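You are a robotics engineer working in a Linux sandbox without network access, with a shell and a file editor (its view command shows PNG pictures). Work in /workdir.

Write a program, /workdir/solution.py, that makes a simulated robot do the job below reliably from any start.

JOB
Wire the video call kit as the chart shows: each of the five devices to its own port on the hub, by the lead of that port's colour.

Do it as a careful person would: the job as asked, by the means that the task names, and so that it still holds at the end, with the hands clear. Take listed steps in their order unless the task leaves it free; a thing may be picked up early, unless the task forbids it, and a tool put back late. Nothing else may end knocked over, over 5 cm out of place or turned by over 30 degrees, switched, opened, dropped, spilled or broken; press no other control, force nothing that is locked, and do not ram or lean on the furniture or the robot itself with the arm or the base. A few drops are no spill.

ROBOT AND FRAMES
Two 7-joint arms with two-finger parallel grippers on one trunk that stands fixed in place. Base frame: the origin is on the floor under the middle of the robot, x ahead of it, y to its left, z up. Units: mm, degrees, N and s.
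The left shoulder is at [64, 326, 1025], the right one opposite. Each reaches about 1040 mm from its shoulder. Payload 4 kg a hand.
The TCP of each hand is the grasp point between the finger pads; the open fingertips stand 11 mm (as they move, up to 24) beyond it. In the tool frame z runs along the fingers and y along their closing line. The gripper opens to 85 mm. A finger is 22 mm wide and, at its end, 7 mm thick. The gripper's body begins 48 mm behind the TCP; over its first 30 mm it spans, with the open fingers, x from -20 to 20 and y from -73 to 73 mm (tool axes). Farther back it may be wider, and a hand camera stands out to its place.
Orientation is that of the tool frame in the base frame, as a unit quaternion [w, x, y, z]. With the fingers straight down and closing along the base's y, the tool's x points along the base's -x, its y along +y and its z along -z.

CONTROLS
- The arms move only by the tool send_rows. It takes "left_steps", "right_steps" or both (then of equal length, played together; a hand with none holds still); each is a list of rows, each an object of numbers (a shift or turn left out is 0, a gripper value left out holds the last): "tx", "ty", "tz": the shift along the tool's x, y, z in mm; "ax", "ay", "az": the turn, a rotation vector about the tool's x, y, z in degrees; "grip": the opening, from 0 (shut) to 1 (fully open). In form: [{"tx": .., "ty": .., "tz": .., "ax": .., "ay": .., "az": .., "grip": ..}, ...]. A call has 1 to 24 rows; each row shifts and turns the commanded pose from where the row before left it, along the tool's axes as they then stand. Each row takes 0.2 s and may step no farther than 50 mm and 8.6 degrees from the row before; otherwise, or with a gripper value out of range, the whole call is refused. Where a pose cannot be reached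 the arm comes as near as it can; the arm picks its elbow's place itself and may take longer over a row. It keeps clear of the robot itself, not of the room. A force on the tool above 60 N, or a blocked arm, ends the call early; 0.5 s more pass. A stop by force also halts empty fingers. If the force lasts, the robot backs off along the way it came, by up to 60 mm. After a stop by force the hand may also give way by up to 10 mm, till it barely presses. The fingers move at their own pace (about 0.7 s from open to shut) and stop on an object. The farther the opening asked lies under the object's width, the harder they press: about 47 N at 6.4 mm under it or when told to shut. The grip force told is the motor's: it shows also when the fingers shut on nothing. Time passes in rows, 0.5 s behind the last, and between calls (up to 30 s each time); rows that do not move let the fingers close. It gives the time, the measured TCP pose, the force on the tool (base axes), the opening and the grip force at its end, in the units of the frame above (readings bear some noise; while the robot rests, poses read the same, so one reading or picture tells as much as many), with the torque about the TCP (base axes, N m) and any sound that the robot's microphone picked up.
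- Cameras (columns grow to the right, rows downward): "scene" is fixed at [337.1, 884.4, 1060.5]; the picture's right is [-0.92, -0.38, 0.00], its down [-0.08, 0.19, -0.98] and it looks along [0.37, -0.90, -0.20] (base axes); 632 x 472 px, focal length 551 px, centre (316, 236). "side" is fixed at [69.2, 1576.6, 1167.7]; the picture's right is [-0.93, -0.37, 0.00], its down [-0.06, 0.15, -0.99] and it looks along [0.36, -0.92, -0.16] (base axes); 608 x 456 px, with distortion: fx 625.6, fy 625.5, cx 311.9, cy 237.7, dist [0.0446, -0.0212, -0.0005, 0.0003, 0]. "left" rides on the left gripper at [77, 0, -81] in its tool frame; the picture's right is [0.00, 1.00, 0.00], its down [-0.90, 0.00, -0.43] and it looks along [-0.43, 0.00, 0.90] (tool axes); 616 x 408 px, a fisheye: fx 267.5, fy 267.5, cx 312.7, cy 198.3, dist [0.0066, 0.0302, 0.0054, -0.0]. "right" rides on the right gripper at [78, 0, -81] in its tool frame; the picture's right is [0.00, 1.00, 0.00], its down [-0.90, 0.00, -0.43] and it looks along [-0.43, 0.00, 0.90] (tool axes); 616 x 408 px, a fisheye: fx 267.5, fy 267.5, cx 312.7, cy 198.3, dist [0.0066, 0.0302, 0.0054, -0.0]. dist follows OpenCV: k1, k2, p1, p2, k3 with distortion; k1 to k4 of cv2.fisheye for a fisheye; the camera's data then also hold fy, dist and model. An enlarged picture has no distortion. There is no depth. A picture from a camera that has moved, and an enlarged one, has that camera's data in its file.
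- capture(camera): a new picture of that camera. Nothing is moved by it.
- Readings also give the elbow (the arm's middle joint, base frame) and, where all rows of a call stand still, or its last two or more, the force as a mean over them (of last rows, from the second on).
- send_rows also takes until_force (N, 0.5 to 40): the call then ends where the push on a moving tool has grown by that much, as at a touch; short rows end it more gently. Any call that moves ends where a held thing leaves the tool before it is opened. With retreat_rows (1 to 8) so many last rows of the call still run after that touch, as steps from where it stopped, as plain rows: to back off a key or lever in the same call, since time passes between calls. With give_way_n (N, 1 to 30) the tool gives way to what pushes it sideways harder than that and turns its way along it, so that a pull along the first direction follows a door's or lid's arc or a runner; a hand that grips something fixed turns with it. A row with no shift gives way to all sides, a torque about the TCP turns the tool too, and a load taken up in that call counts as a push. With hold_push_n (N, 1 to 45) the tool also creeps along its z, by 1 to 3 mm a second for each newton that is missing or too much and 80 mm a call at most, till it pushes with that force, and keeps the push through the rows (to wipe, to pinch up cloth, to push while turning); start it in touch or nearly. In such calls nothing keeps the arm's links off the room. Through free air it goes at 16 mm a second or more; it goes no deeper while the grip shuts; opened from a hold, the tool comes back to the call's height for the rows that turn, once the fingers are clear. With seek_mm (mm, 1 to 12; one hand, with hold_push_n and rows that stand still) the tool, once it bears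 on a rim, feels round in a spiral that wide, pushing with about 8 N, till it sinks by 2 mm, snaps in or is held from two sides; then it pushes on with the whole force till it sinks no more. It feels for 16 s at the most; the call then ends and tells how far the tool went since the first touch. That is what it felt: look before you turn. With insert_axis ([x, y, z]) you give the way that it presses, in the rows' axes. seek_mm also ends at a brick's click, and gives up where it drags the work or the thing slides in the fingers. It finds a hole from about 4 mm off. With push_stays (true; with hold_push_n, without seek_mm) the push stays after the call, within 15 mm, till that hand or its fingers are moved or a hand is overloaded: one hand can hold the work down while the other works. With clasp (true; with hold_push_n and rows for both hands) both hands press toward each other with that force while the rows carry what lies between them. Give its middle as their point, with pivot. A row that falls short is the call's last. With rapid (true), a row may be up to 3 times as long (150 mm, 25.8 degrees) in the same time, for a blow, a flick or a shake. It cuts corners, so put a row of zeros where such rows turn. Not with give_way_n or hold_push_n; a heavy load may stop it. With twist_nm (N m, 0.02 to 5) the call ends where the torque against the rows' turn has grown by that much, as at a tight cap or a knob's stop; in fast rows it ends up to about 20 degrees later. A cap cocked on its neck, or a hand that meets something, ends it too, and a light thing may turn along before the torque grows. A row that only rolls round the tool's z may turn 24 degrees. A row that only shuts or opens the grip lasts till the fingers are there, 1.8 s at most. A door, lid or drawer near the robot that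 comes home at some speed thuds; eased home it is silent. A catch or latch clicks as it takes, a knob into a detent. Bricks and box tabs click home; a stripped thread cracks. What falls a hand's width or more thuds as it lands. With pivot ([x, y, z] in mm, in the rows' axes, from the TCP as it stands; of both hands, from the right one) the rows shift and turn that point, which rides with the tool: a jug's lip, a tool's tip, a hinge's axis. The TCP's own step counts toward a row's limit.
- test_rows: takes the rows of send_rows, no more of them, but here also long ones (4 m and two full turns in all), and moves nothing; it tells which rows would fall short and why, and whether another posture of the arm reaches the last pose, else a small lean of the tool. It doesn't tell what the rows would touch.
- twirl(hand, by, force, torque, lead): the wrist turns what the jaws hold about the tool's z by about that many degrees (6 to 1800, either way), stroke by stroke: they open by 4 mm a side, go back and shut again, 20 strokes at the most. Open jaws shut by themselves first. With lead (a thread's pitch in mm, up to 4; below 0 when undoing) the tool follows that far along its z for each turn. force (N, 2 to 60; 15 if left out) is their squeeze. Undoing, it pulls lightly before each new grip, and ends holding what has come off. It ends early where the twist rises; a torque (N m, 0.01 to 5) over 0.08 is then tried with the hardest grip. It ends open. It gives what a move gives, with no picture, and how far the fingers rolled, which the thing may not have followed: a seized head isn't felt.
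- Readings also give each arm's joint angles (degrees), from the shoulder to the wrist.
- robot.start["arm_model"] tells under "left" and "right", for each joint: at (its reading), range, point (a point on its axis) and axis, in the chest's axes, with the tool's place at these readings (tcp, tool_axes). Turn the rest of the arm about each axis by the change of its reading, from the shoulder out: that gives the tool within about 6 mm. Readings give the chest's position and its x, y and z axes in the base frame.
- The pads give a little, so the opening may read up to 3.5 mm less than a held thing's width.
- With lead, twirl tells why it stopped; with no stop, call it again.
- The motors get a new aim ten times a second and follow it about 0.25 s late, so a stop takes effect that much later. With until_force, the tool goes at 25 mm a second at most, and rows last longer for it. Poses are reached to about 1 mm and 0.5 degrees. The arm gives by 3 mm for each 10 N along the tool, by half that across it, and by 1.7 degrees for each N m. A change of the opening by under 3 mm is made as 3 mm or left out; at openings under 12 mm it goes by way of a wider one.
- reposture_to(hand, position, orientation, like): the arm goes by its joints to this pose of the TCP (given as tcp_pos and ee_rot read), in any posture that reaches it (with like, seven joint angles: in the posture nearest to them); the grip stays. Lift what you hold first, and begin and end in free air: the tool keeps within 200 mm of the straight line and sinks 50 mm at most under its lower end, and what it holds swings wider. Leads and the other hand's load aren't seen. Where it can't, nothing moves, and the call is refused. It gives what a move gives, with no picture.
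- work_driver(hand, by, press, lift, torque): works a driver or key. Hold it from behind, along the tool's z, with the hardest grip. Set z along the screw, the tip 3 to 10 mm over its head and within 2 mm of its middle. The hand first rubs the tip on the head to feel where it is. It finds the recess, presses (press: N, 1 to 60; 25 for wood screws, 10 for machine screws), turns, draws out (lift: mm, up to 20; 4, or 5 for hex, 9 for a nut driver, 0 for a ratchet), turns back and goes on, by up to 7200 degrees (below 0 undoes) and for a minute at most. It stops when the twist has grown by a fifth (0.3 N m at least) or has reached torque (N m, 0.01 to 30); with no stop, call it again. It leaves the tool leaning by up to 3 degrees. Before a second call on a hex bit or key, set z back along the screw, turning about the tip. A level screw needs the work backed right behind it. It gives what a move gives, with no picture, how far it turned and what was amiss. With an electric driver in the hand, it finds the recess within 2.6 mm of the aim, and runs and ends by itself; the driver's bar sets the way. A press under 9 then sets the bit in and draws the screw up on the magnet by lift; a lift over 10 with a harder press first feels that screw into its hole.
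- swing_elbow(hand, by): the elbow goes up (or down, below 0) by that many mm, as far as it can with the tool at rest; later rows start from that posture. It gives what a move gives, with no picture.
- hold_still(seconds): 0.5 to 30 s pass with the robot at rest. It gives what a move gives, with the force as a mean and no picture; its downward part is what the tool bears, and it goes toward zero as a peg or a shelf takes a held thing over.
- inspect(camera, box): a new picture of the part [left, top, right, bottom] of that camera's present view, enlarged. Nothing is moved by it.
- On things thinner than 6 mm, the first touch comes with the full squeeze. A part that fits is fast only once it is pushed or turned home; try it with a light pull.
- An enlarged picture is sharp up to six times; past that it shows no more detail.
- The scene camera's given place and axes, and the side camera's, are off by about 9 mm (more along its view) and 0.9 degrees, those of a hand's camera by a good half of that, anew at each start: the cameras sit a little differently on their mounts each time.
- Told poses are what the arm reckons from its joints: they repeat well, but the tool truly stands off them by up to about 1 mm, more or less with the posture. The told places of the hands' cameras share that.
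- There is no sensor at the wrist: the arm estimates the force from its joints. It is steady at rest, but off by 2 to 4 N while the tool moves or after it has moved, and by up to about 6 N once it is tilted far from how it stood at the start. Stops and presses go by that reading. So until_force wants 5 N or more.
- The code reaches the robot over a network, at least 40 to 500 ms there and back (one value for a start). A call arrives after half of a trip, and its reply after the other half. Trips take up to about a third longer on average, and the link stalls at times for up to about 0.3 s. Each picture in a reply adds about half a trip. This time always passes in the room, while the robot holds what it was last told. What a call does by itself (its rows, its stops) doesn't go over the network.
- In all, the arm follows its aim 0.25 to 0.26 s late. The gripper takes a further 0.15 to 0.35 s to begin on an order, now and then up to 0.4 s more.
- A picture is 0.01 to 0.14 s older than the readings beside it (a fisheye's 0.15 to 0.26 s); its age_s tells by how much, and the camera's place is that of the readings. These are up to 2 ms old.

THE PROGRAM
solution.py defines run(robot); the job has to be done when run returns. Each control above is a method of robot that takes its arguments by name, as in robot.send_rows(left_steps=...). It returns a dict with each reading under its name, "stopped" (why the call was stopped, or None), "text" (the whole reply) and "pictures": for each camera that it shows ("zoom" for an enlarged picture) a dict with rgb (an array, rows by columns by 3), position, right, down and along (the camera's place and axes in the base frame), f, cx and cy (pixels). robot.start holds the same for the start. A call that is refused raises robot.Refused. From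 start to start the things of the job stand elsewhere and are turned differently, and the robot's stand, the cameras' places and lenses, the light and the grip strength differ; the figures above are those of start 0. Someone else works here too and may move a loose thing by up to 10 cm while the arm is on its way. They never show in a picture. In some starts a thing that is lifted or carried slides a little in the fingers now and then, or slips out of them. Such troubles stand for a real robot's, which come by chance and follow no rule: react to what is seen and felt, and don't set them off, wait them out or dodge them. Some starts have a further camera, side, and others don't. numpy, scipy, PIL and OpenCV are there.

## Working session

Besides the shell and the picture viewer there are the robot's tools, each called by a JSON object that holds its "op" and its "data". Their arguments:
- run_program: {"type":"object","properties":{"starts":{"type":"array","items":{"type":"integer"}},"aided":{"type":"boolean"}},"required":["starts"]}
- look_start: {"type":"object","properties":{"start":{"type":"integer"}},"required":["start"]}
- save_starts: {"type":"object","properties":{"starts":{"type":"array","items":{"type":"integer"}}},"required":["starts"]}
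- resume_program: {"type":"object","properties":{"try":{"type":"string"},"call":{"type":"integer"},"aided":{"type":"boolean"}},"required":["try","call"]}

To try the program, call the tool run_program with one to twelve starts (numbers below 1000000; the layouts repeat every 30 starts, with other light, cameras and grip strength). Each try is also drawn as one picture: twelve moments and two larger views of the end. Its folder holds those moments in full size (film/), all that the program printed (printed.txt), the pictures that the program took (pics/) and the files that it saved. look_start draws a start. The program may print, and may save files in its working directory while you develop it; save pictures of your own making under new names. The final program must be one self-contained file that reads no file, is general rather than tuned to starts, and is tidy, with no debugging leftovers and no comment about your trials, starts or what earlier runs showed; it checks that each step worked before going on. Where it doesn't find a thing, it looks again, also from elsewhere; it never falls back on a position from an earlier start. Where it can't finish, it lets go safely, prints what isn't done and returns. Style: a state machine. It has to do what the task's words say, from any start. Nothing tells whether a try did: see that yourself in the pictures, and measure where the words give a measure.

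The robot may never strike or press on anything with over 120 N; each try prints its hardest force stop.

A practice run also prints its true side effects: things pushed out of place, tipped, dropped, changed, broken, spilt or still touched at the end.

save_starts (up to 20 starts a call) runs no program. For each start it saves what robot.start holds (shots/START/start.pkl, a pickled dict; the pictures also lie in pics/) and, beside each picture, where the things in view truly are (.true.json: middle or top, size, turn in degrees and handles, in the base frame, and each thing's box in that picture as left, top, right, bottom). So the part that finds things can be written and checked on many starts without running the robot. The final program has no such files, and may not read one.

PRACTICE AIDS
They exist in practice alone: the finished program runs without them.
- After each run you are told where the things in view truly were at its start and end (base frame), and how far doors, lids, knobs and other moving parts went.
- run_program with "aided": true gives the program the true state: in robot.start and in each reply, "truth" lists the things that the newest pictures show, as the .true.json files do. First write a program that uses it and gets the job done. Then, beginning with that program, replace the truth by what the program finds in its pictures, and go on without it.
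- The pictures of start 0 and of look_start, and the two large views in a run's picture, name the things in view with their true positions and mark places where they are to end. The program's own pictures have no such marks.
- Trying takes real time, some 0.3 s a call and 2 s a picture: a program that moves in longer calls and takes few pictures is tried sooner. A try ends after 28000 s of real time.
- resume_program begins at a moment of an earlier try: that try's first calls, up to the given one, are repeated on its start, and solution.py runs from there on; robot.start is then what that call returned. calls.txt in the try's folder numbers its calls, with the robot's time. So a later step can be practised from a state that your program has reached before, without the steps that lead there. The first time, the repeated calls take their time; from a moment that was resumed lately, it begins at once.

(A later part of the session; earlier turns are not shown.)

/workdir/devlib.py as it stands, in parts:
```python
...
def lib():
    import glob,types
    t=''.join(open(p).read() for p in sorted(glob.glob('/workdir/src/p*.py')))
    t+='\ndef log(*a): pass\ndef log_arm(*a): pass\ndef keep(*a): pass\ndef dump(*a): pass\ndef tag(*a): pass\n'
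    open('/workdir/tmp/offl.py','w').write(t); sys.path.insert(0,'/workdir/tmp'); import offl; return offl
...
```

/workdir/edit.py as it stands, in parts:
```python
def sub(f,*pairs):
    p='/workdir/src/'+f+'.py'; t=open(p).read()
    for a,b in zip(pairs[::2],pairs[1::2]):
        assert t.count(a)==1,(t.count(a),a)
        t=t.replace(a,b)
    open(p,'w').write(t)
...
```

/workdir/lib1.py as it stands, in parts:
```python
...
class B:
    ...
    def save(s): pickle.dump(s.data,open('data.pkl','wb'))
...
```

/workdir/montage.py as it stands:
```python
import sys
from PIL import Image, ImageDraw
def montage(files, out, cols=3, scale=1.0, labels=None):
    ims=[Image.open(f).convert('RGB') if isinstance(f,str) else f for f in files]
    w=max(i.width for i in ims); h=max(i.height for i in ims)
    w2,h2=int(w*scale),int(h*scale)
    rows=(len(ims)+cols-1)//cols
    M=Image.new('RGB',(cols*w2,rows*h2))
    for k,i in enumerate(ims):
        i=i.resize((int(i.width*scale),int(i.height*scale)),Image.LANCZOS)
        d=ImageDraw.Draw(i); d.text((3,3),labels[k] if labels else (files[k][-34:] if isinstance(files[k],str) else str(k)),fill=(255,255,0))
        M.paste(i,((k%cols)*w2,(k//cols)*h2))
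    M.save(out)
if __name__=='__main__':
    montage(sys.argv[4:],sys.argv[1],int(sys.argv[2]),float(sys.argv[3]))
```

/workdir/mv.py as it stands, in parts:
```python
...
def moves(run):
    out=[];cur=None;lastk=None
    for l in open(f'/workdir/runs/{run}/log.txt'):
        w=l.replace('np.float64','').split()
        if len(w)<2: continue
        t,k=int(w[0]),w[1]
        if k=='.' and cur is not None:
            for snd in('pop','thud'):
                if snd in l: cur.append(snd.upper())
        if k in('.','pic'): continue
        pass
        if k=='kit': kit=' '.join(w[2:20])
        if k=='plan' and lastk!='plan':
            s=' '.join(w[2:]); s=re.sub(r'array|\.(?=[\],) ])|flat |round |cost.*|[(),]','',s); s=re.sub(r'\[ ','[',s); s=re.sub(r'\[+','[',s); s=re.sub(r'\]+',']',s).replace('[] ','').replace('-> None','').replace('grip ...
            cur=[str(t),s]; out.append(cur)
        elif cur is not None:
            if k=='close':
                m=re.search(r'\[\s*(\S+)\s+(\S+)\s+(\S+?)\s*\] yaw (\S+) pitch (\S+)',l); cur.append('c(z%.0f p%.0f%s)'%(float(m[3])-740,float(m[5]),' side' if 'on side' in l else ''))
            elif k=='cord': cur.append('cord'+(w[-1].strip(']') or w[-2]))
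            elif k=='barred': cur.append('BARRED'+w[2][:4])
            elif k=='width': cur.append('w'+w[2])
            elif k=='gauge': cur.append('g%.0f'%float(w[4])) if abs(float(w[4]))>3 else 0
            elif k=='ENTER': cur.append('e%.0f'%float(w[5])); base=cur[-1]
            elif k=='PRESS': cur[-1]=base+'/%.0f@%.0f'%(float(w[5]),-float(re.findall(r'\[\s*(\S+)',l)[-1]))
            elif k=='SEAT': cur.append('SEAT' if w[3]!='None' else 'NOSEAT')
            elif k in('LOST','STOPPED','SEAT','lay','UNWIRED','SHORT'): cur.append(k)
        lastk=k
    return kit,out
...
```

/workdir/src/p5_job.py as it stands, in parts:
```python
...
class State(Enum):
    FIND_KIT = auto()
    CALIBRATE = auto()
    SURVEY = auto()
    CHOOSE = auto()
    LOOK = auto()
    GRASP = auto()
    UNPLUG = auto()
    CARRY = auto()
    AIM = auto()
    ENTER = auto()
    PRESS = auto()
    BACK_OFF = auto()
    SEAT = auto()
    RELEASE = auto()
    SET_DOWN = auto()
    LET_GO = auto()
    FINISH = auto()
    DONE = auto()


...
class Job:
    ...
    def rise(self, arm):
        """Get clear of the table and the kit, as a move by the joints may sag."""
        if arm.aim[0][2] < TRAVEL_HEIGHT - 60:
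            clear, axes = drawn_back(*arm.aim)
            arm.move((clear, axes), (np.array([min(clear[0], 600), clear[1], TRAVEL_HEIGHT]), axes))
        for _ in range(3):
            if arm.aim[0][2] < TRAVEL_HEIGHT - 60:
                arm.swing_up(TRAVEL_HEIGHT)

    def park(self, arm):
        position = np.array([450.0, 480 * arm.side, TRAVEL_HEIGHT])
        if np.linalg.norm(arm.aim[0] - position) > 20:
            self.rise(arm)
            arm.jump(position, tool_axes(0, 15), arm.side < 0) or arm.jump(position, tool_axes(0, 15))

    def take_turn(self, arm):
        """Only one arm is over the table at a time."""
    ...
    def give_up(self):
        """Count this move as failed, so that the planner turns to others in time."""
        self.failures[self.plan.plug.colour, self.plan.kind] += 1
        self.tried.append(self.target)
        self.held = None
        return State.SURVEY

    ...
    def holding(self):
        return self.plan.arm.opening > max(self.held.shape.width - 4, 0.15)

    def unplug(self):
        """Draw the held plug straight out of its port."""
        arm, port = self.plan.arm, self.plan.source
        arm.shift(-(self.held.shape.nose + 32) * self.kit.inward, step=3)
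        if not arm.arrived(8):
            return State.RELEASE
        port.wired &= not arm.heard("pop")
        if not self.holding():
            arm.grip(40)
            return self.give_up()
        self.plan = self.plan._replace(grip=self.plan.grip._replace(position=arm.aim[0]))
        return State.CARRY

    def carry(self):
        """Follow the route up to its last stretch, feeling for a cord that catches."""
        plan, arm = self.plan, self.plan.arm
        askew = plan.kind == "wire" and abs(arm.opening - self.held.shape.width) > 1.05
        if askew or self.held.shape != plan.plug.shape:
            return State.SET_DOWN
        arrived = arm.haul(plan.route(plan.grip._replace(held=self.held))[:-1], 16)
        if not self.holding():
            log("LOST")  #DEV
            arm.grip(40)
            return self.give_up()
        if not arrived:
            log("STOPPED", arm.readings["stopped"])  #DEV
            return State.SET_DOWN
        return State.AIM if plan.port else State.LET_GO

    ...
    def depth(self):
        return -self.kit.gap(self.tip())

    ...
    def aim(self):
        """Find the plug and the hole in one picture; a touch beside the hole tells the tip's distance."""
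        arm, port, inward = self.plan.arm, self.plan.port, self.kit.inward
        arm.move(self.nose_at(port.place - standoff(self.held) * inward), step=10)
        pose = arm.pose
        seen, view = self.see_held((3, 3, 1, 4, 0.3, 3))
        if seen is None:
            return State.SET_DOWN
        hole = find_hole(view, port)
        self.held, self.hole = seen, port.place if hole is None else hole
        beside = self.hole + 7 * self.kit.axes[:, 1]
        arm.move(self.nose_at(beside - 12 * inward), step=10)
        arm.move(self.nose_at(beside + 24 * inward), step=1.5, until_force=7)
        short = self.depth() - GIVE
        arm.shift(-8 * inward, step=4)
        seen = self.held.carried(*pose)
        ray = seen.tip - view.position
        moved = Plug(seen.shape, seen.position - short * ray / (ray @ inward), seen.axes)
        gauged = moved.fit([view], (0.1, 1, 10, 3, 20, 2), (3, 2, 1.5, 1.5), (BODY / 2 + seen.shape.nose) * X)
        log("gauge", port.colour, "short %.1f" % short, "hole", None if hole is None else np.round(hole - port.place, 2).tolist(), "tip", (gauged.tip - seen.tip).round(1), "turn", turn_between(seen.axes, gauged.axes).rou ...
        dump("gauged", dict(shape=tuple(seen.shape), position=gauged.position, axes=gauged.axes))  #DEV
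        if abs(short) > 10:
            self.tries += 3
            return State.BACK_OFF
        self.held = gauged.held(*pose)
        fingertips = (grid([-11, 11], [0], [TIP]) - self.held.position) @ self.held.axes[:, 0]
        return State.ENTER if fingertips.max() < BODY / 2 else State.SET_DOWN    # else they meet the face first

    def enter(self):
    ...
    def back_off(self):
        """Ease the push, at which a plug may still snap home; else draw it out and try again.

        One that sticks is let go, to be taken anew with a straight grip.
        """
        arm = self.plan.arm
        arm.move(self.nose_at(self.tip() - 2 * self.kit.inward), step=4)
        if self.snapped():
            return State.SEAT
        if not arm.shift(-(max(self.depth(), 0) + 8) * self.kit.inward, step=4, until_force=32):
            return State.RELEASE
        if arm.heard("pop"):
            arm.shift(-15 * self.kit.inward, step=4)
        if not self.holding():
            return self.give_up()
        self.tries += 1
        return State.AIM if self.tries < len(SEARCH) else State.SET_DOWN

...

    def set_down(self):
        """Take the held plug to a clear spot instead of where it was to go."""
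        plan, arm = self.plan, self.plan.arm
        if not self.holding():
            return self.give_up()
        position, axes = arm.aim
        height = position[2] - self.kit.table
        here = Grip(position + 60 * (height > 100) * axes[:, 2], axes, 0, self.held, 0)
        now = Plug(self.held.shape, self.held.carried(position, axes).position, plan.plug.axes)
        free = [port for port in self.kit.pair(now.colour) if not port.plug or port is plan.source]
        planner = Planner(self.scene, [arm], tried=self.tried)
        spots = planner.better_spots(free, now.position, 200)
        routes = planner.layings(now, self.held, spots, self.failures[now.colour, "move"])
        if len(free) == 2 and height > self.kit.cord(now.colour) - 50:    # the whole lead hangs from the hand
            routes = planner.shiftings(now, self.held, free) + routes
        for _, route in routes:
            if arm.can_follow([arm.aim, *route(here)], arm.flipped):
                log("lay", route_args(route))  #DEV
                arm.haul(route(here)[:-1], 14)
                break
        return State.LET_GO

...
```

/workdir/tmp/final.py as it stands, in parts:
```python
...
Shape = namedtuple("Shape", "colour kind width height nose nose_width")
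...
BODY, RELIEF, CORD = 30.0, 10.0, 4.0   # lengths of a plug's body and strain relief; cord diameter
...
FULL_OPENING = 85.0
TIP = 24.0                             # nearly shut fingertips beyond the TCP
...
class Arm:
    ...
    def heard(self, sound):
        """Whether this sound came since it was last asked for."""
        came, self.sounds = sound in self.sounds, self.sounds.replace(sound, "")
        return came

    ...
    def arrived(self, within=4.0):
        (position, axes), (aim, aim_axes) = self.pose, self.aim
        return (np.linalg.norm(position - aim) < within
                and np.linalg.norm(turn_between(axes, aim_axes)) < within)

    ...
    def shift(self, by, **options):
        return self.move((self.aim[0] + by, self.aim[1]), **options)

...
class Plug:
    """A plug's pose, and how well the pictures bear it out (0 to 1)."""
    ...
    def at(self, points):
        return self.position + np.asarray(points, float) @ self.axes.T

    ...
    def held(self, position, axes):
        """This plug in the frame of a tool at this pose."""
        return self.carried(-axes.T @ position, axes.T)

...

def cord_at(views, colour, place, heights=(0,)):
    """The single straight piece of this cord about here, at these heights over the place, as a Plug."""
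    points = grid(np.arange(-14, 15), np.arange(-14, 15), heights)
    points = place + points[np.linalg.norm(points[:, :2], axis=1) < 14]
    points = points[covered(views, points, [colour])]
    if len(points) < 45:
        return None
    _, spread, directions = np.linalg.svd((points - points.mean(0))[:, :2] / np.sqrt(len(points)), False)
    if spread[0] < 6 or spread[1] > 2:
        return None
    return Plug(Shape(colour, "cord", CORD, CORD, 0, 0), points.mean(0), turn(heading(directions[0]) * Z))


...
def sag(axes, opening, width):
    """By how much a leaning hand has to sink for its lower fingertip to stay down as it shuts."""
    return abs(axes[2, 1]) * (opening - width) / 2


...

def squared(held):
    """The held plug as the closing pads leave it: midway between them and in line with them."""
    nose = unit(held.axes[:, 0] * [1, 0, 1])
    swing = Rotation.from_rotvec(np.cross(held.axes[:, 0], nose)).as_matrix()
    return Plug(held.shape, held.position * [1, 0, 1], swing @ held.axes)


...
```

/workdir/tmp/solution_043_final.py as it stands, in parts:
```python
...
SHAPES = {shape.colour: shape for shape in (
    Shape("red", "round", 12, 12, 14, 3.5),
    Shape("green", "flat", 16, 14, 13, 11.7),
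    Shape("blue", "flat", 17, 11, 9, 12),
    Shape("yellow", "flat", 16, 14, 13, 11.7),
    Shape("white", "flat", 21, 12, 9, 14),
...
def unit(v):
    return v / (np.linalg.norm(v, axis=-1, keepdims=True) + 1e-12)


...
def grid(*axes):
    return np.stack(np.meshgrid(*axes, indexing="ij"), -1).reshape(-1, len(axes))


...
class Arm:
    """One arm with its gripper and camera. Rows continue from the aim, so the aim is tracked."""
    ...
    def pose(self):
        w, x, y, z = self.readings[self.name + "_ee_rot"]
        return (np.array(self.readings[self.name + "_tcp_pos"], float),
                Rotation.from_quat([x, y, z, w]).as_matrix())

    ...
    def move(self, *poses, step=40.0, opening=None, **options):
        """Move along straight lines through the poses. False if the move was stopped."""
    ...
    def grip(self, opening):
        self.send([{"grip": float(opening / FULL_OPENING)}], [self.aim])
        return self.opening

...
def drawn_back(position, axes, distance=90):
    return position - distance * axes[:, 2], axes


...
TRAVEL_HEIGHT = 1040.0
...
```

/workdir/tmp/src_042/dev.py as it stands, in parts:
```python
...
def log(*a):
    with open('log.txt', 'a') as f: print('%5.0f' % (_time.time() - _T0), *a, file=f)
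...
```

```bash
cd /workdir; cat > area.py <<'EOF'
from devlib import *
import re,glob
S=lib()
def area(colour,pos,tilt,slide):
    sh=S.SHAPES[colour]; t=np.radians(tilt); n=np.array([-np.cos(t),0,np.sin(t)]); up=np.array([-np.sin(t),0,-np.cos(t)])
    h=max(sh.height/2-1.8,0.01) if sh.kind!='round' else 3
    g=S.grid(np.linspace(-13.2,13.2,53),[0],np.linspace(-h,h,21)); P=pos+(g[:,:1]+slide)*n+g[:,2:]*up
    on=(np.abs(P[:,0])<11)&(P[:,2]<24)
    return on.mean(), (np.ptp(g[on,0]) if on.any() else 0)
rows=[]
for f in sorted(glob.glob('runs/03[019]*/log.txt')+glob.glob('runs/04*/log.txt')):
    g=None
    for l in open(f):
        m=re.search(r' grip \d+ \[\s*(\S+)\s+(\S+)\s+(\S+?)\s*\] tilt (-?\d+) lean (-?\d+)',l)
        if m: g=[np.array([float(m[i]) for i in (1,2,3)]),float(m[4]),0.0,int(l.split()[0])]; n=0
        if '== CHOOSE' in l: g=None
        m=re.search(r' wide (\w+) \[(-?[\d.]+),.*score ([\d.]+)',l)
        if m and g and float(m[3])>0.33 and n==0: g[2]+=float(m[2])
        m=re.search(r' gauge (\w+) short (-?[\d.]+)',l)
        if m and g and n==0:
            n=1; s=g[2]-float(m[2]); rows.append([f[5:17],g[3],m[1],g[1],round(s,1),*np.round(area(m[1],g[0],g[1],0),2),*np.round(area(m[1],g[0],g[1],s),2),0])
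        if '== BACK_OFF' in l and g and rows: rows[-1][-1]+=1
A=np.array([r[5:] for r in rows],float); print(len(rows)); print(np.percentile(A,[0,1,5,25,50,100],axis=0).round(2).tolist())
for r in sorted(rows,key=lambda r:r[7])[:14]: print(*r)
EOF
./py area.py; awk '{print $1,$2,$4}' runs/043_start685/calls.txt | awk '{ if ($3=="reposture_to") n++; else { if (n>=3) print $1,$2,n; n=0 } }'
```

```text
626
[[0.22, 11.17, 0.0, 0.0, 0.0], [0.31, 14.22, 0.25, 11.3, 0.0], [0.41, 18.28, 0.38, 16.75, 0.0], [0.68, 22.34, 0.63, 21.32, 0.0], [0.71, 22.34, 0.69, 21.83, 0.0], [0.87, 24.88, 0.85, 24.37, 6.0]]
044_start685 582 yellow 33.0 16.0 0.48 15.74 0.0 0.0 1
039_start574 542 white 27.0 1.4 0.22 13.2 0.17 11.68 0
031_start559 1787 blue 33.0 1.3 0.23 11.17 0.18 10.15 0
030_start553 1783 green 15.0 15.1 0.72 22.85 0.2 7.62 0
031_start559 1066 white 33.0 0.8 0.24 12.18 0.21 11.68 0
030_start548 530 blue 15.0 12.7 0.68 22.34 0.23 9.65 0
031_start563 3729 green 25.0 2.4 0.33 14.22 0.25 11.68 0
039_start573 260 green 15.0 13.5 0.72 22.85 0.25 9.14 0
042_start630 876 blue 25.0 -1.1 0.24 13.71 0.26 14.72 0
039_start583 810 green 15.0 12.8 0.72 22.85 0.27 9.65 0
031_start564 1068 green 33.0 2.2 0.36 16.75 0.28 14.72 0
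041_start615 153 white 25.0 1.5 0.34 17.77 0.29 16.25 0
042_start653 999 blue 25.0 -1.9 0.26 14.72 0.29 16.25 0
031_start567 1363 white 25.0 1.2 0.34 17.77 0.3 16.25 0
262 625.9 6
272 651.3 6
279 666.4 3
```

```bash
cd /workdir; grep -n "wide\| held " runs/044_start685/log.txt | sed -n 9,14p | cut -c1-150; sed -n 236,292p runs/043_start685/calls.txt | awk '{printf "%s:%s:%s ", $1,$2,substr($4,1,3)}'; echo; ./py - <<'EOF'
import glob,os,json
from PIL import Image
calls=[l.split() for l in open('runs/043_start685/calls.txt')]
ins=[c for c in calls if c[3]=='inspect']
files=sorted(glob.glob('runs/043_start685/pics/*zoom*.png'),key=lambda f:int(os.path.basename(f).split('_')[0]))
print(len(ins),len(files))
sel=[(c,f) for c,f in zip(ins,files) if 540<float(c[1])<700]
print([(c[1],os.path.basename(f)) for c,f in sel])
from PIL import ImageDraw
sel=sel[:16]; W=320
im=Image.new('RGB',(W*4,240*((len(sel)+3)//4)))
for i,(c,f) in enumerate(sel):
    p=Image.open(f).convert('RGB'); p.thumbnail((W,240)); ImageDraw.Draw(p).text((2,2),c[1],fill='cyan'); im.paste(p,(W*(i%4),240*(i//4)))
im.save('tmp/m.png')
EOF
```

```text
278:  364 held yellow [0.4, 0.6, -0.0, 0.3, 0.0, -0.1] tip [ 0.4  0.5 -0. ] score 1.00 w 16.0
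279:  364 wide yellow [0.4, 0.6, -0.0, 0.3, 0.0, -0.1] tip [ 0.4  0.5 -0. ] score 1.00 w 16.0
306:  492 held yellow [1.3, -0.7, -0.0, 0.1, 0.0, 0.1] tip [ 1.3 -0.6 -0.1] score 1.00 w 16.0
307:  492 wide yellow [1.3, -0.7, -0.0, 0.1, 0.0, 0.1] tip [ 1.3 -0.6 -0.1] score 1.00 w 16.0
379:  604 held yellow [2.1, 0.4, 0.0, -0.2, -0.0, 0.1] tip [2.1 0.5 0. ] score 0.10 w 16.0
380:  604 wide yellow [12.4, 0.8, 2.2, 0.1, -0.6, 0.5] tip [12.4  1.   2.5] score 0.83 w 16.0
236:568.5:sen 237:569.0:ins 238:571.5:sen 239:575.3:sen 240:577.0:sen 241:578.5:sen 242:579.7:sen 243:582.8:sen 244:585.0:sen 245:587.4:sen 246:589.7:sen 247:591.1:sen 248:592.7:sen 249:594.1:sen 250:596.4:sen 251:596.9:ins 252:600.0:sen 253:602.0:sen 254:604.0:sen 255:605.8:sen 256:608.9:rep 257:611.1:rep 258:612.7:rep 259:617.5:rep 260:620.5:rep 261:623.8:rep 262:625.9:sen 263:627.6:sen 264:629.5:sen 265:631.7:sen 266:634.8:rep 267:636.6:rep 268:638.5:rep 269:642.3:rep 270:645.4:rep 271:648.7:rep 272:651.3:sen 273:653.2:sen 274:655.0:sen 275:656.8:sen 276:659.2:rep 277:661.1:rep 278:665.9:rep 279:666.4:ins 280:667.2:ins 281:669.7:sen 282:673.9:rep 283:677.1:rep 284:677.6:ins 285:678.4:ins 286:683.2:rep 287:684.8:sen 288:685.4:ins 289:688.0:sen 290:688.5:ins 291:690.4:sen 292:692.3:sen 
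223 223
[('541.2', '269_zoom.png'), ('552.0', '275_zoom.png'), ('569.0', '281_zoom.png'), ('596.9', '295_zoom.png'), ('666.4', '326_zoom.png'), ('667.2', '327_zoom.png'), ('677.6', '331_zoom.png'), ('678.4', '332_zoom.png'), ('685.4', '335_zoom.png'), ('688.5', '337_zoom.png'), ('699.5', '343_zoom.png')]
```

View /workdir/tmp/m.png

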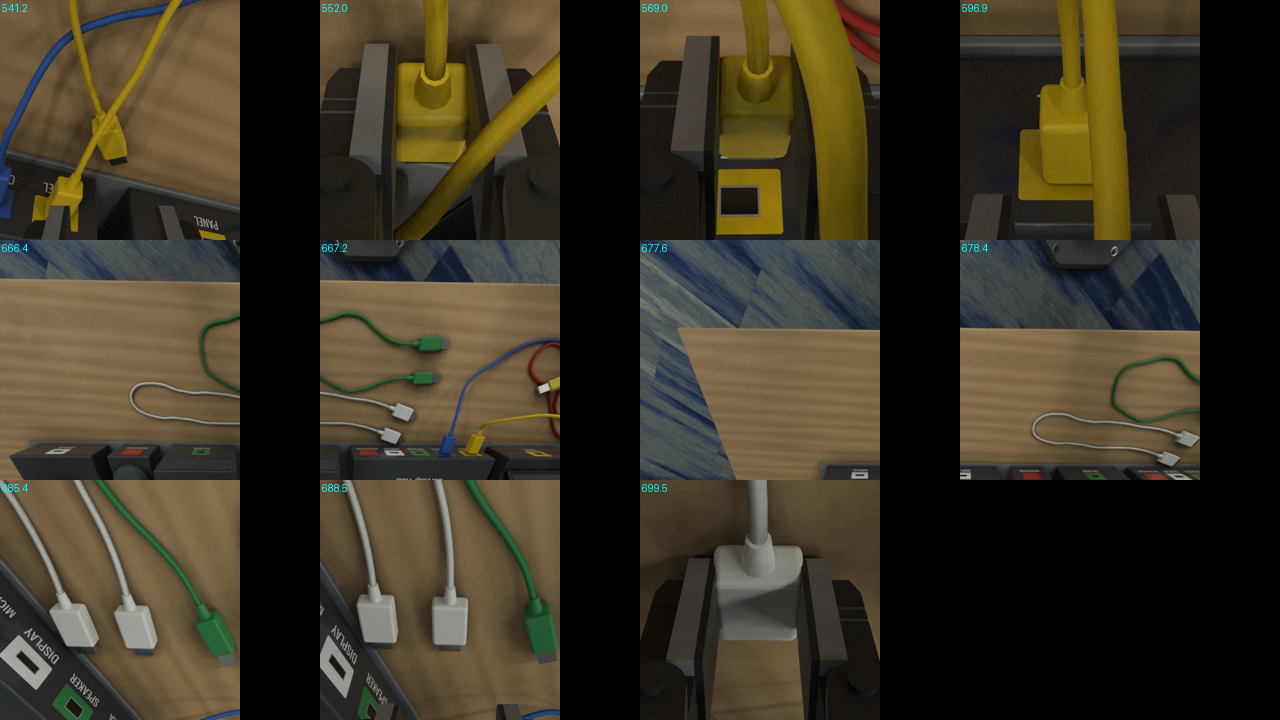

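```bash
cd /workdir; cat build.py | head -60; wc -c src/x_exp.py; cat > src/x_exp.py <<'EOF'


def run(robot):
    arm = Arm(robot, "left", robot.start)
    def say(t): print(t, arm.pose[0].round(), "F", arm.force, "w", arm.opening, (arm.readings["stopped"] or "")[:60], arm.sounds)
    def pics():
        for c in ("left", "scene"):
            robot.capture(camera=c)
    say("start"); pics()
    start = arm.aim
    clear, axes = drawn_back(*arm.aim)
    top = (np.array([min(clear[0], 600), clear[1], TRAVEL_HEIGHT]), axes)
    ok = arm.move((clear, axes), top, step=14, until_force=10); say("rise %s" % ok); pics()
    if not ok:
        arm.move((arm.pose[0] + 30 * unit(start[0] - arm.pose[0]), axes), step=14); say("slack")
        arm.grip(85); say("open"); pics()
        ok = arm.move(top, step=14, until_force=10); say("rise %s" % ok); pics()
EOF
python3 build.py x_exp; ./lw 044_start685 345 572 | grep -v "jump\|==" | cut -c1-150 | sed 's/ J \[[^]]*\]//' | head -40; grep " plan " runs/044_start685/log.txt | sed -n 9,16p | cut -c1-170
```

```text
import sys,re
args=sys.argv[1:]
final='--final' in args; args=[a for a in args if a!='--final']
out='solution.py'
if '-o' in args: i=args.index('-o'); out=args[i+1]; args=args[:i]+args[i+2:]
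import glob
parts=sorted(glob.glob('/workdir/src/p*.py'))
t=''.join(open(p).read() for p in parts)
if final:
    t=''.join(l for l in t.splitlines(True) if '#DEV' not in l)
    t=t.replace('except self.robot.Refused as refusal:','except self.robot.Refused:')
else:
    t+=''.join(open('/workdir/src/'+a+'.py').read() for a in ['dev']+args)
open('/workdir/'+out,'w').write(t); compile(t,out,'exec'); print(out,len(t.splitlines()),'lines')
1534 src/x_exp.py
solution.py 1928 lines
 354 . rows 3 r [ 422.2 -261.3 918.7] F [-0.3 -0.2 -0.4] w 28.3 
 355 . rows 3 r [ 530.5 -242.7 874.2] F [-0.4 -0.4 -1.5] w 28.3 
 356 close flat [ 525.3 -217. 747.3] yaw 99.8 pitch 0.2 roll 0.9 [[1.0, 1.0], [0.97, 0.91]]
 356 grip 21 [-1.9 0. 20.2] tilt 15 lean -0 cost 5.4
 358 . rows 2 r [ 529.3 -242.1 834.5] F [ 0.2 -0.9 -0.5] w 21.2 
 358 . rows 4 r [ 527.3 -229.4 787.6] F [-0.8 -0.5 -1.4] w 21.2 
 360 . rows 12 {6} r [ 526.8 -223.4 766.5] F [ 0.2 0.3 -0.6] w 21.2 stop
 360 touch True short -0.3
 361 . rows 1 r [ 526.3 -224.6 767.6] F [-0.4 0.1 -1. ] w 21.2 
 363 . rows 1 r [ 526.4 -224.5 767.5] F [-0.4 0.1 -1. ] w 16.0 
 363 width 16.0
 364 held yellow [0.4, 0.6, -0.0, 0.3, 0.0, -0.1] tip [ 0.4 0.5 -0. ] score 1.00 w 16.0
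 372 . rows 7 {16} r [ 530.2 -247.5 854. ] F [ 0.1 -1.2 -1. ] w 16.0 
 376 . rows 4 {16} r [ 537.7 -245.5 879.1] F [ 0.7 -0.7 -1.4] w 16.0 
 381 . rows 4 {16} r [ 545. -244. 903.4] F [-0.5 -0.5 -1.7] w 16.0 
 383 . swing -44 [-41, 54, -83, 102, -123, -62, -5] r [ 544.6 -243.8 903.3] F [ 0.6 -1.1 -1.3] w 16.0 
 387 . rows 4 {16} r [ 552.2 -241.7 929. ] F [ 0.5 -0.4 -1.3] w 16.0 
 389 . swing -39 [-39, 51, -86, 102, -118, -67, -36] r [ 552. -241.8 928.5] F [-0.1 0.3 -1.2] w 16.0 
 393 . rows 4 {16} r [ 558.2 -240.4 953.7] F [-0.6 -1.3 -1.1] w 16.0 
 399 . rows 6 {16} r [ 579.2 -234.7 1030.4] F [ 0.8 -0.8 -0.7] w 16.0 
 402 . swing -59 [-40, 45, -98, 106, -103, -73, -74] r [ 579.3 -234.3 1030.5] F [-0.1 -0.5 -2.1] w 16.0 
 409 . rows 6 {16} r [ 602.3 -229.3 1108. ] F [ 0. -1.1 -2.1] w 16.0 
 415 . rows 6 {16} r [ 623.7 -224.2 1185.8] F [ 0.3 -1.2 -2.1] w 16.0 
 424 . rows 10 {16} r [ 623.7 -97.8 1185.2] F [ 0.6 0.4 -1.1] w 16.0 
 427 . swing -46 [-16, 45, -98, 107, -65, -90, -97] r [ 624.1 -97.6 1185.1] F [-1. -1.4 -1.3] w 16.0 
 436 . rows 10 {16} r [ 623. 30.3 1185.5] F [ 0.4 -2.8 -1.2] w 16.0 
 445 . rows 10 {16} r [ 622.6 157.9 1184.8] F [ 0.6 -1.4 -0.5] w 16.0 
 450 . rows 5 {16} r [ 622.6 157.2 1125.2] F [-0.3 -0.4 1.8] w 16.0 
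 456 . rows 6 {16} r [ 620.9 102.3 1069.8] F [ 0.7 -0.5 -1.8] w 16.0 
 463 . rows 6 {16} r [ 619.5 46.6 1015. ] F [ 0.5 -0.1 -1.2] w 16.0 
 469 . rows 5 {16} r [619. 63.3 961. ] F [-0.2 -1. -0.6] w 16.0 
 475 . rows 5 {16} r [619.3 79.7 905.9] F [ 1. -1.5 -0.6] w 16.0 
 483 . rows 5 {16} r [622.3 97.4 852.9] F [-0.2 -1.9 0.1] w 16.0 
 489 . rows 4 {16} r [637.4 97.4 803.1] F [ 1. -0.7 -0.2] w 16.0 
 490 . rows 1 r [637.3 97.1 803. ] F [ 1. -0.6 -0.1] w 16.0 
 492 held yellow [1.3, -0.7, -0.0, 0.1, 0.0, 0.1] tip [ 1.3 -0.6 -0.1] score 1.00 w 16.0
 496 . rows 3 r [655.7 105.4 803. ] F [-0.1 -0.8 -0.9] w 16.0 
 505 . rows 24 {7} r [668.1 106.3 802.7] F [-0.6 -1.1 -1.3] w 16.0 stop
 508 . rows 2 r [660.6 104.5 804. ] F [ 0.2 -0.4 -0.4] w 16.0 
 508 gauge yellow short 0.3 hole [0.0, 0.51, 0.32] tip [-0.3 0. -0.2] turn [0. 0.9 0. ] score 1.00
  348 plan wire r yellow flat [ 526. -217.] -> 98 [array([620., 158.])] grip 0.1 cost 21.2
  348 plan wire r yellow flat [ 569. -210.] -> 98 [array([620., 158.])] grip 3.0 cost 24.1
  348 plan wire r yellow flat [ 526. -217.] -> 218 [array([620., 133.])] grip 8.2 cost 28.1
  348 plan wire r yellow flat [ 569. -210.] -> 218 [array([620., 133.])] grip 11.2 cost 31.1
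  572 plan wire l yellow flat [657. 119.] -> 218 [] grip 21.8 cost -8.2
  572 plan wire r yellow flat [657. 119.] -> 218 [] grip 21.8 cost -2.2
  572 plan wire r white flat [644. -20.] -> -34 [array([ 579., -444.])] grip 4.2 cost 18.4
  572 plan wire r white flat [644. -20.] -> -435 [array([ 580., -250.])] grip 4.2 cost 19.9
```

{"op": "resume_program", "data": {"try": "043_start685", "call": 251, "aided": true}}

```text
start 685: the program crashed; ended at 597 s after 0 calls; force stops 0; side effects: call yellow lead is still touched; picture: runs/045_start685/film.png
truly, at the start (base frame, mm): blue lead middle [635.0, 78.0, 742.0]; blue plug middle [607.0, 195.0, 745.0], turned 3.0 degrees; blue plug middle [651.0, 197.0, 745.0], turned 3.0 degrees; yellow lead middle [566.0, -315.0, 743.0]; yellow plug middle [526.0, -215.0, 747.0], turned 10.0 degrees; yellow plug middle [570.0, -208.0, 747.0], turned 10.0 degrees; green lead middle [564.0, -110.0, 743.0]; green plug middle [549.0, 2.0, 747.0], turned 1.0 degrees; green plug middle [593.0, 2.0, 747.0], turned 1.0 degrees; red lead middle [612.0, 237.0, 743.0]; red plug middle [636.0, 317.0, 746.0], turned 22.0 degrees; red plug middle [676.0, 333.0, 746.0], turned 22.0 degrees; white lead middle [638.0, -183.0, 742.0]; white plug middle [645.0, -21.0, 746.0], turned -19.0 degrees; white plug middle [686.0, -35.0, 746.0], turned -18.0 degrees
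truly, at the end (base frame, mm): blue lead middle [585.0, 202.0, 757.0]; blue plug middle [690.0, 349.0, 782.0], turned -89.0 degrees; blue plug middle [689.0, 54.0, 782.0], turned -90.0 degrees; yellow lead middle [629.0, 184.0, 819.0]; yellow plug middle [691.0, 98.0, 782.0], turned -92.0 degrees; yellow plug middle [691.0, 217.0, 782.0], turned -89.0 degrees; green lead middle [564.0, -110.0, 743.0]; green plug middle [549.0, 2.0, 747.0], turned 1.0 degrees; green plug middle [593.0, 2.0, 747.0], turned 1.0 degrees; red lead middle [615.0, 234.0, 743.0]; red plug middle [636.0, 317.0, 746.0], turned 22.0 degrees; red plug middle [677.0, 333.0, 746.0], turned 22.0 degrees; white lead middle [638.0, -183.0, 742.0]; white plug middle [645.0, -20.0, 746.0], turned -19.0 degrees; white plug middle [686.0, -35.0, 746.0], turned -18.0 degrees
Traceback (most recent call last):
  File "solution.py", line 1915, in run
    arm = Arm(robot, "left", robot.start)
  File "solution.py", line 127, in __init__
    lens = View(readings["pictures"][name])
                ~~~~~~~~~~~~~~~~~~~~^^^^^^
KeyError: 'left'
```

```bash
cd /workdir; sed -i 's/    arm = Arm(robot, "left", robot.start)/    arm = Arm(robot, "left", {**robot.start, **robot.capture(camera="left")})/' src/x_exp.py; python3 build.py x_exp
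```

```text
solution.py 1928 lines
```

{"op": "resume_program", "data": {"try": "043_start685", "call": 251, "aided": true}}

```text
start 685: the program ran to its end; ended at 620 s after 13 calls; force stops 0; side effects: none; picture: runs/046_start685/film.png
truly, at the start (base frame, mm): blue lead middle [635.0, 78.0, 742.0]; blue plug middle [607.0, 195.0, 745.0], turned 3.0 degrees; blue plug middle [651.0, 197.0, 745.0], turned 3.0 degrees; yellow lead middle [566.0, -315.0, 743.0]; yellow plug middle [526.0, -215.0, 747.0], turned 10.0 degrees; yellow plug middle [570.0, -208.0, 747.0], turned 10.0 degrees; green lead middle [564.0, -110.0, 743.0]; green plug middle [549.0, 2.0, 747.0], turned 1.0 degrees; green plug middle [593.0, 2.0, 747.0], turned 1.0 degrees; red lead middle [612.0, 237.0, 743.0]; red plug middle [636.0, 317.0, 746.0], turned 22.0 degrees; red plug middle [676.0, 333.0, 746.0], turned 22.0 degrees; white lead middle [638.0, -183.0, 742.0]; white plug middle [645.0, -21.0, 746.0], turned -19.0 degrees; white plug middle [686.0, -35.0, 746.0], turned -18.0 degrees
truly, at the end (base frame, mm): blue lead middle [585.0, 202.0, 757.0]; blue plug middle [690.0, 349.0, 782.0], turned -89.0 degrees; blue plug middle [689.0, 54.0, 782.0], turned -90.0 degrees; yellow lead middle [620.0, 182.0, 812.0]; yellow plug middle [691.0, 98.0, 782.0], turned -92.0 degrees; yellow plug middle [691.0, 217.0, 782.0], turned -88.0 degrees; green lead middle [564.0, -110.0, 743.0]; green plug middle [549.0, 2.0, 747.0], turned 1.0 degrees; green plug middle [593.0, 2.0, 747.0], turned 1.0 degrees; red lead middle [615.0, 234.0, 743.0]; red plug middle [636.0, 317.0, 746.0], turned 22.0 degrees; red plug middle [677.0, 333.0, 746.0], turned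 22.0 degrees; white lead middle [638.0, -183.0, 742.0]; white plug middle [645.0, -20.0, 746.0], turned -19.0 degrees; white plug middle [686.0, -35.0, 746.0], turned -18.0 degrees
start [636. 218. 846.] F [ 2.5 -0.9 -0.5] w 24.8  
rise False [609. 214. 884.] F [ 3.5 -0.2 -4.4] w 24.8 stopped in row 5 (left hand): the force on the tool changed  
slack [625. 214. 860.] F [1.3 1.9 0.2] w 24.8  
open [625. 214. 860.] F [1.1 2.1 0. ] w 85.2  
rise True [ 585.  214. 1040.] F [ 3.8 -2.   0.4] w 85.2
```

```bash
cd /workdir; ./py - <<'EOF'
import glob,os
from PIL import Image
fs=sorted(glob.glob('runs/046_start685/pics/*.png'),key=lambda f:int(os.path.basename(f).split('_')[0]))[-8:]
print([os.path.basename(f) for f in fs])
im=Image.new('RGB',(1600,600))
for i,f in enumerate(fs):
    p=Image.open(f).convert('RGB')
    if 'scene' in f: p=p.crop((130,50,400,260)).resize((400,311))
    else: p.thumbnail((400,290))
    im.paste(p,(400*(i//2),290*('scene' in f)))
im.save('tmp/m.png')
EOF
```

```text
['299_left.png', '300_scene.png', '302_left.png', '303_scene.png', '306_left.png', '307_scene.png', '309_left.png', '310_scene.png']
```

View /workdir/tmp/m.png

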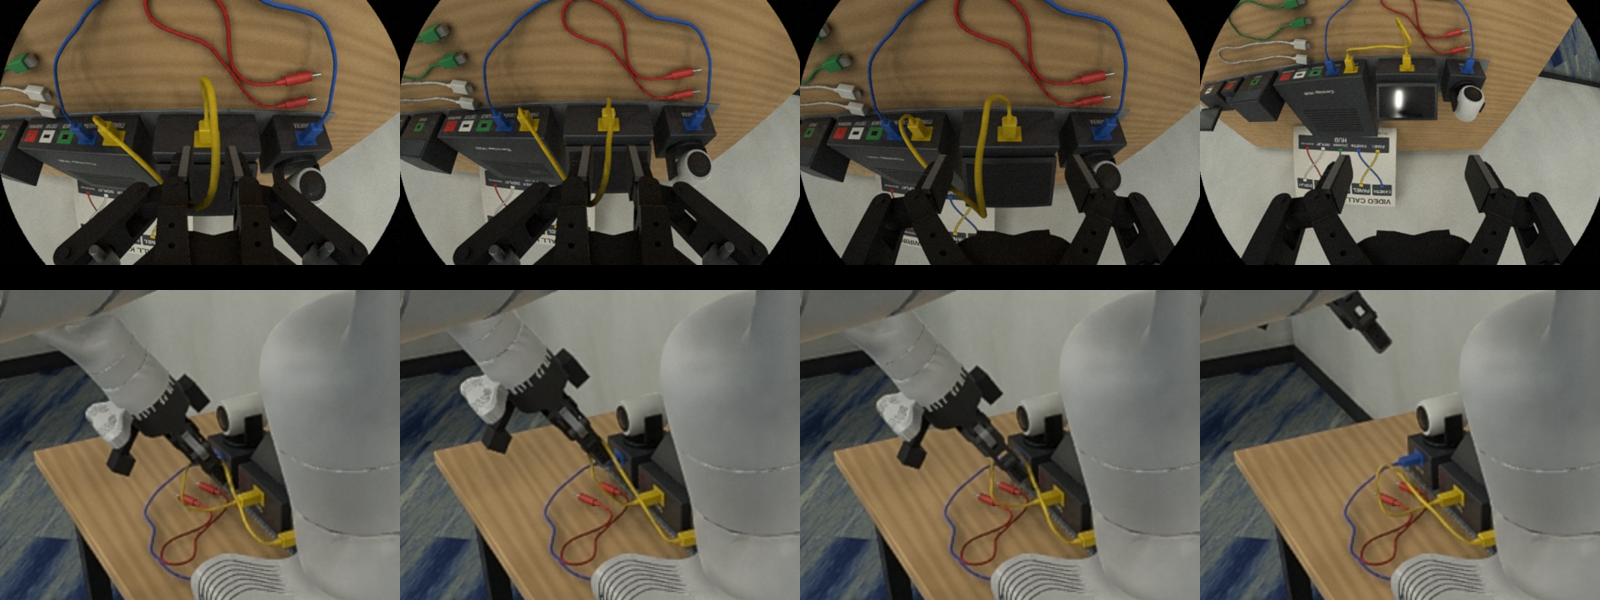

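```bash
cd /workdir; ./py - <<'EOF'
from edit import *
sub('p3_vision',
'''def cord_at(views, colour, place, heights=(0,)):
''','''def cord_shape(colour):
    return Shape(colour, "cord", CORD, CORD, 0, 0)


def cord_at(views, colour, place, heights=(0,)):
''',
'''Plug(Shape(colour, "cord", CORD, CORD, 0, 0), points.mean(0)''','''Plug(cord_shape(colour), points.mean(0)''')
sub('p4_plan',
'''def squared(held):
''','''def pushable(held):
    """Whether the pads bear on enough of a held plug's side, and would not meet the face before it."""
    side = held.at(grid(np.arange(-13, 14), [0], np.linspace(-0.35, 0.35, 8) * held.shape.height))
    fingertips = (grid([-11, 11], [0], [TIP]) - held.position) @ held.axes[:, 0]
    log("purchase %.2f" % np.mean((np.abs(side[:, 0]) < 11) & (side[:, 2] < TIP)))  #DEV
    return np.mean((np.abs(side[:, 0]) < 11) & (side[:, 2] < TIP)) > 0.1 and fingertips.max() < BODY / 2


def squared(held):
''')
sub('p5_job',
'''    SET_DOWN = auto()
''','''    SLIPPED = auto()
    SET_DOWN = auto()
''',
'''        """Get clear of the table and the kit, as a move by the joints may sag."""
        if arm.aim[0][2] < TRAVEL_HEIGHT - 60:
            clear, axes = drawn_back(*arm.aim)
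            arm.move((clear, axes), (np.array([min(clear[0], 600), clear[1], TRAVEL_HEIGHT]), axes))
''','''        """Get clear of the table and the kit, as a move by the joints may sag.

        A cord that is felt to hang on a finger slides off once it is slack and the hand wide open.
        """
        if arm.aim[0][2] < TRAVEL_HEIGHT - 60:
            start, (clear, axes) = arm.aim[0], drawn_back(*arm.aim)
            top = np.array([min(clear[0], 600), clear[1], TRAVEL_HEIGHT])
            for aside, force in ((0, 12), (0, 12), (40, 16), (-40, 16), (0, 40)):
                stops = (clear + aside * axes[:, 1], axes), (top + aside * axes[:, 1], axes)
                if arm.move(*stops, step=14, until_force=force) or not arm.readings["stopped"]:
                    break
                log("SNAG", arm.pose[0], arm.force)  #DEV
                arm.shift(30 * unit(start - arm.aim[0]), step=14)
                arm.grip(FULL_OPENING)
''',
'''        if not arm.arrived(8):
            return State.RELEASE
        port.wired &= not arm.heard("pop")
        if not self.holding():
            arm.grip(40)
            return self.give_up()
''','''        port.wired &= not arm.heard("pop")
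        if not (arm.arrived(8) and self.holding()):
            return State.RELEASE
''',
'''            log("LOST")  #DEV
            arm.grip(40)
            return self.give_up()
''','''            return State.SLIPPED
''',
'''        fingertips = (grid([-11, 11], [0], [TIP]) - self.held.position) @ self.held.axes[:, 0]
        return State.ENTER if fingertips.max() < BODY / 2 else State.SET_DOWN    # else they meet the face first
''','''        return State.ENTER if pushable(self.held) else State.SET_DOWN
''',
'''        One that sticks is let go, to be taken anew with a straight grip.
''','''        One that sticks or has left the pads is let go, to be taken anew with a straight grip.
''',
'''        if not arm.shift(-(max(self.depth(), 0) + 8) * self.kit.inward, step=4, until_force=32):
            return State.RELEASE
        if arm.heard("pop"):
            arm.shift(-15 * self.kit.inward, step=4)
        if not self.holding():
            return self.give_up()
''','''        out = self.holding() and arm.shift(-(max(self.depth(), 0) + 8) * self.kit.inward, step=4, until_force=32)
        if not (out and self.holding()):
            return State.RELEASE
        if arm.heard("pop"):
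            arm.shift(-15 * self.kit.inward, step=4)
''',
'''    def set_down(self):
        """Take the held plug to a clear spot instead of where it was to go."""
        plan, arm = self.plan, self.plan.arm
        if not self.holding():
            return self.give_up()
''','''    def slipped(self):
        """The plug has left the pads. If they have caught its cord instead, that is set down."""
        log("LOST", self.plan.arm.opening)  #DEV
        self.held = Plug(cord_shape(self.held.colour), self.held.position, self.held.axes)
        if self.holding():
            return State.SET_DOWN
        self.plan.arm.grip(40)
        return self.give_up()

    def set_down(self):
        """Take the held plug to a clear spot instead of where it was to go."""
        plan, arm = self.plan, self.plan.arm
        if not self.holding():
            return State.SLIPPED
''')
EOF
sed -i "s/'UNWIRED','SHORT')/'UNWIRED','SHORT','SNAG')/" mv.py; python3 build.py; python3 build.py --final -o tmp/final.py; python3 lint.py tmp/final.py | grep -v "unused def\|left 5"; grep -n "def back_off" -A22 src/p5_job.py; grep -h -B1 "LOST" runs/0[234]*/log.txt | grep -o " w [0-9.]* " | sort | uniq -c
```

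```text
solution.py 1936 lines
tmp/final.py 1871 lines
434:    def back_off(self):
435-        """Ease the push, at which a plug may still snap home; else draw it out and try again.
436-
437-        One that sticks or has left the pads is let go, to be taken anew with a straight grip.
438-        """
439-        arm = self.plan.arm
440-        arm.move(self.nose_at(self.tip() - 2 * self.kit.inward), step=4)
441-        if self.snapped():
442-            return State.SEAT
443-        out = self.holding() and arm.shift(-(max(self.depth(), 0) + 8) * self.kit.inward, step=4, until_force=32)
444-        if not (out and self.holding()):
445-            return State.RELEASE
446-        if arm.heard("pop"):
447-            arm.shift(-15 * self.kit.inward, step=4)
448-        self.tries += 1
449-        return State.AIM if self.tries < len(SEARCH) else State.SET_DOWN
450-
451-    def bear_on(self, distance):
452-        """Aim so far past the hand toward the port; the arm's give makes that a push of 2 to 3 N a mm."""
453-        arm, inward = self.plan.arm, self.kit.inward
454-        arm.shift((distance + (arm.pose[0] - arm.aim[0]) @ inward) * inward, step=4)
455-
456-    def seat(self):
     10  w 0.0 
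```

```bash
cd /workdir; ls; ls runs | tail -20; wc -l src/*.py solution.py
```

```text
area.py
ba0.py
build.py
devlib.py
dl
edit.py
gaps.py
geo0.py
ik.py
ik2.py
kin0.py
kin1.py
lastlog.sh
lg
lib0.py
lib1.py
lint.py
lw
meas0.py
mkresume.py
montage.py
mv.py
pics
pl.py
ports0.py
py
runs
scene.py
seats.py
shots
show.py
solution.py
src
src_old1
st1.py
st10.py
st11.py
st2.py
st3.py
st4.py
st5.py
st6.py
st7.py
st8.py
st9.py
start0
tmp
042_start644
042_start647
042_start651
042_start653
043_start661
043_start666
043_start668
043_start670
043_start673
043_start676
043_start679
043_start680
043_start682
043_start684
043_start685
043_start687
044_start661
044_start685
045_start685
046_start685
    24 src/dev.py
   360 src/p1_base.py
   201 src/p2_kit.py
   306 src/p3_vision.py
   502 src/p4_plan.py
   543 src/p5_job.py
    72 src/x_collect.py
    28 src/x_elbow.py
    17 src/x_exp.py
    13 src/x_film.py
    36 src/x_inject.py
    24 src/x_onside.py
    43 src/x_probe.py
    18 src/x_resume.py
    21 src/x_rise.py
    35 src/x_seek.py
    13 src/x_side.py
  1936 solution.py
  4192 total
```

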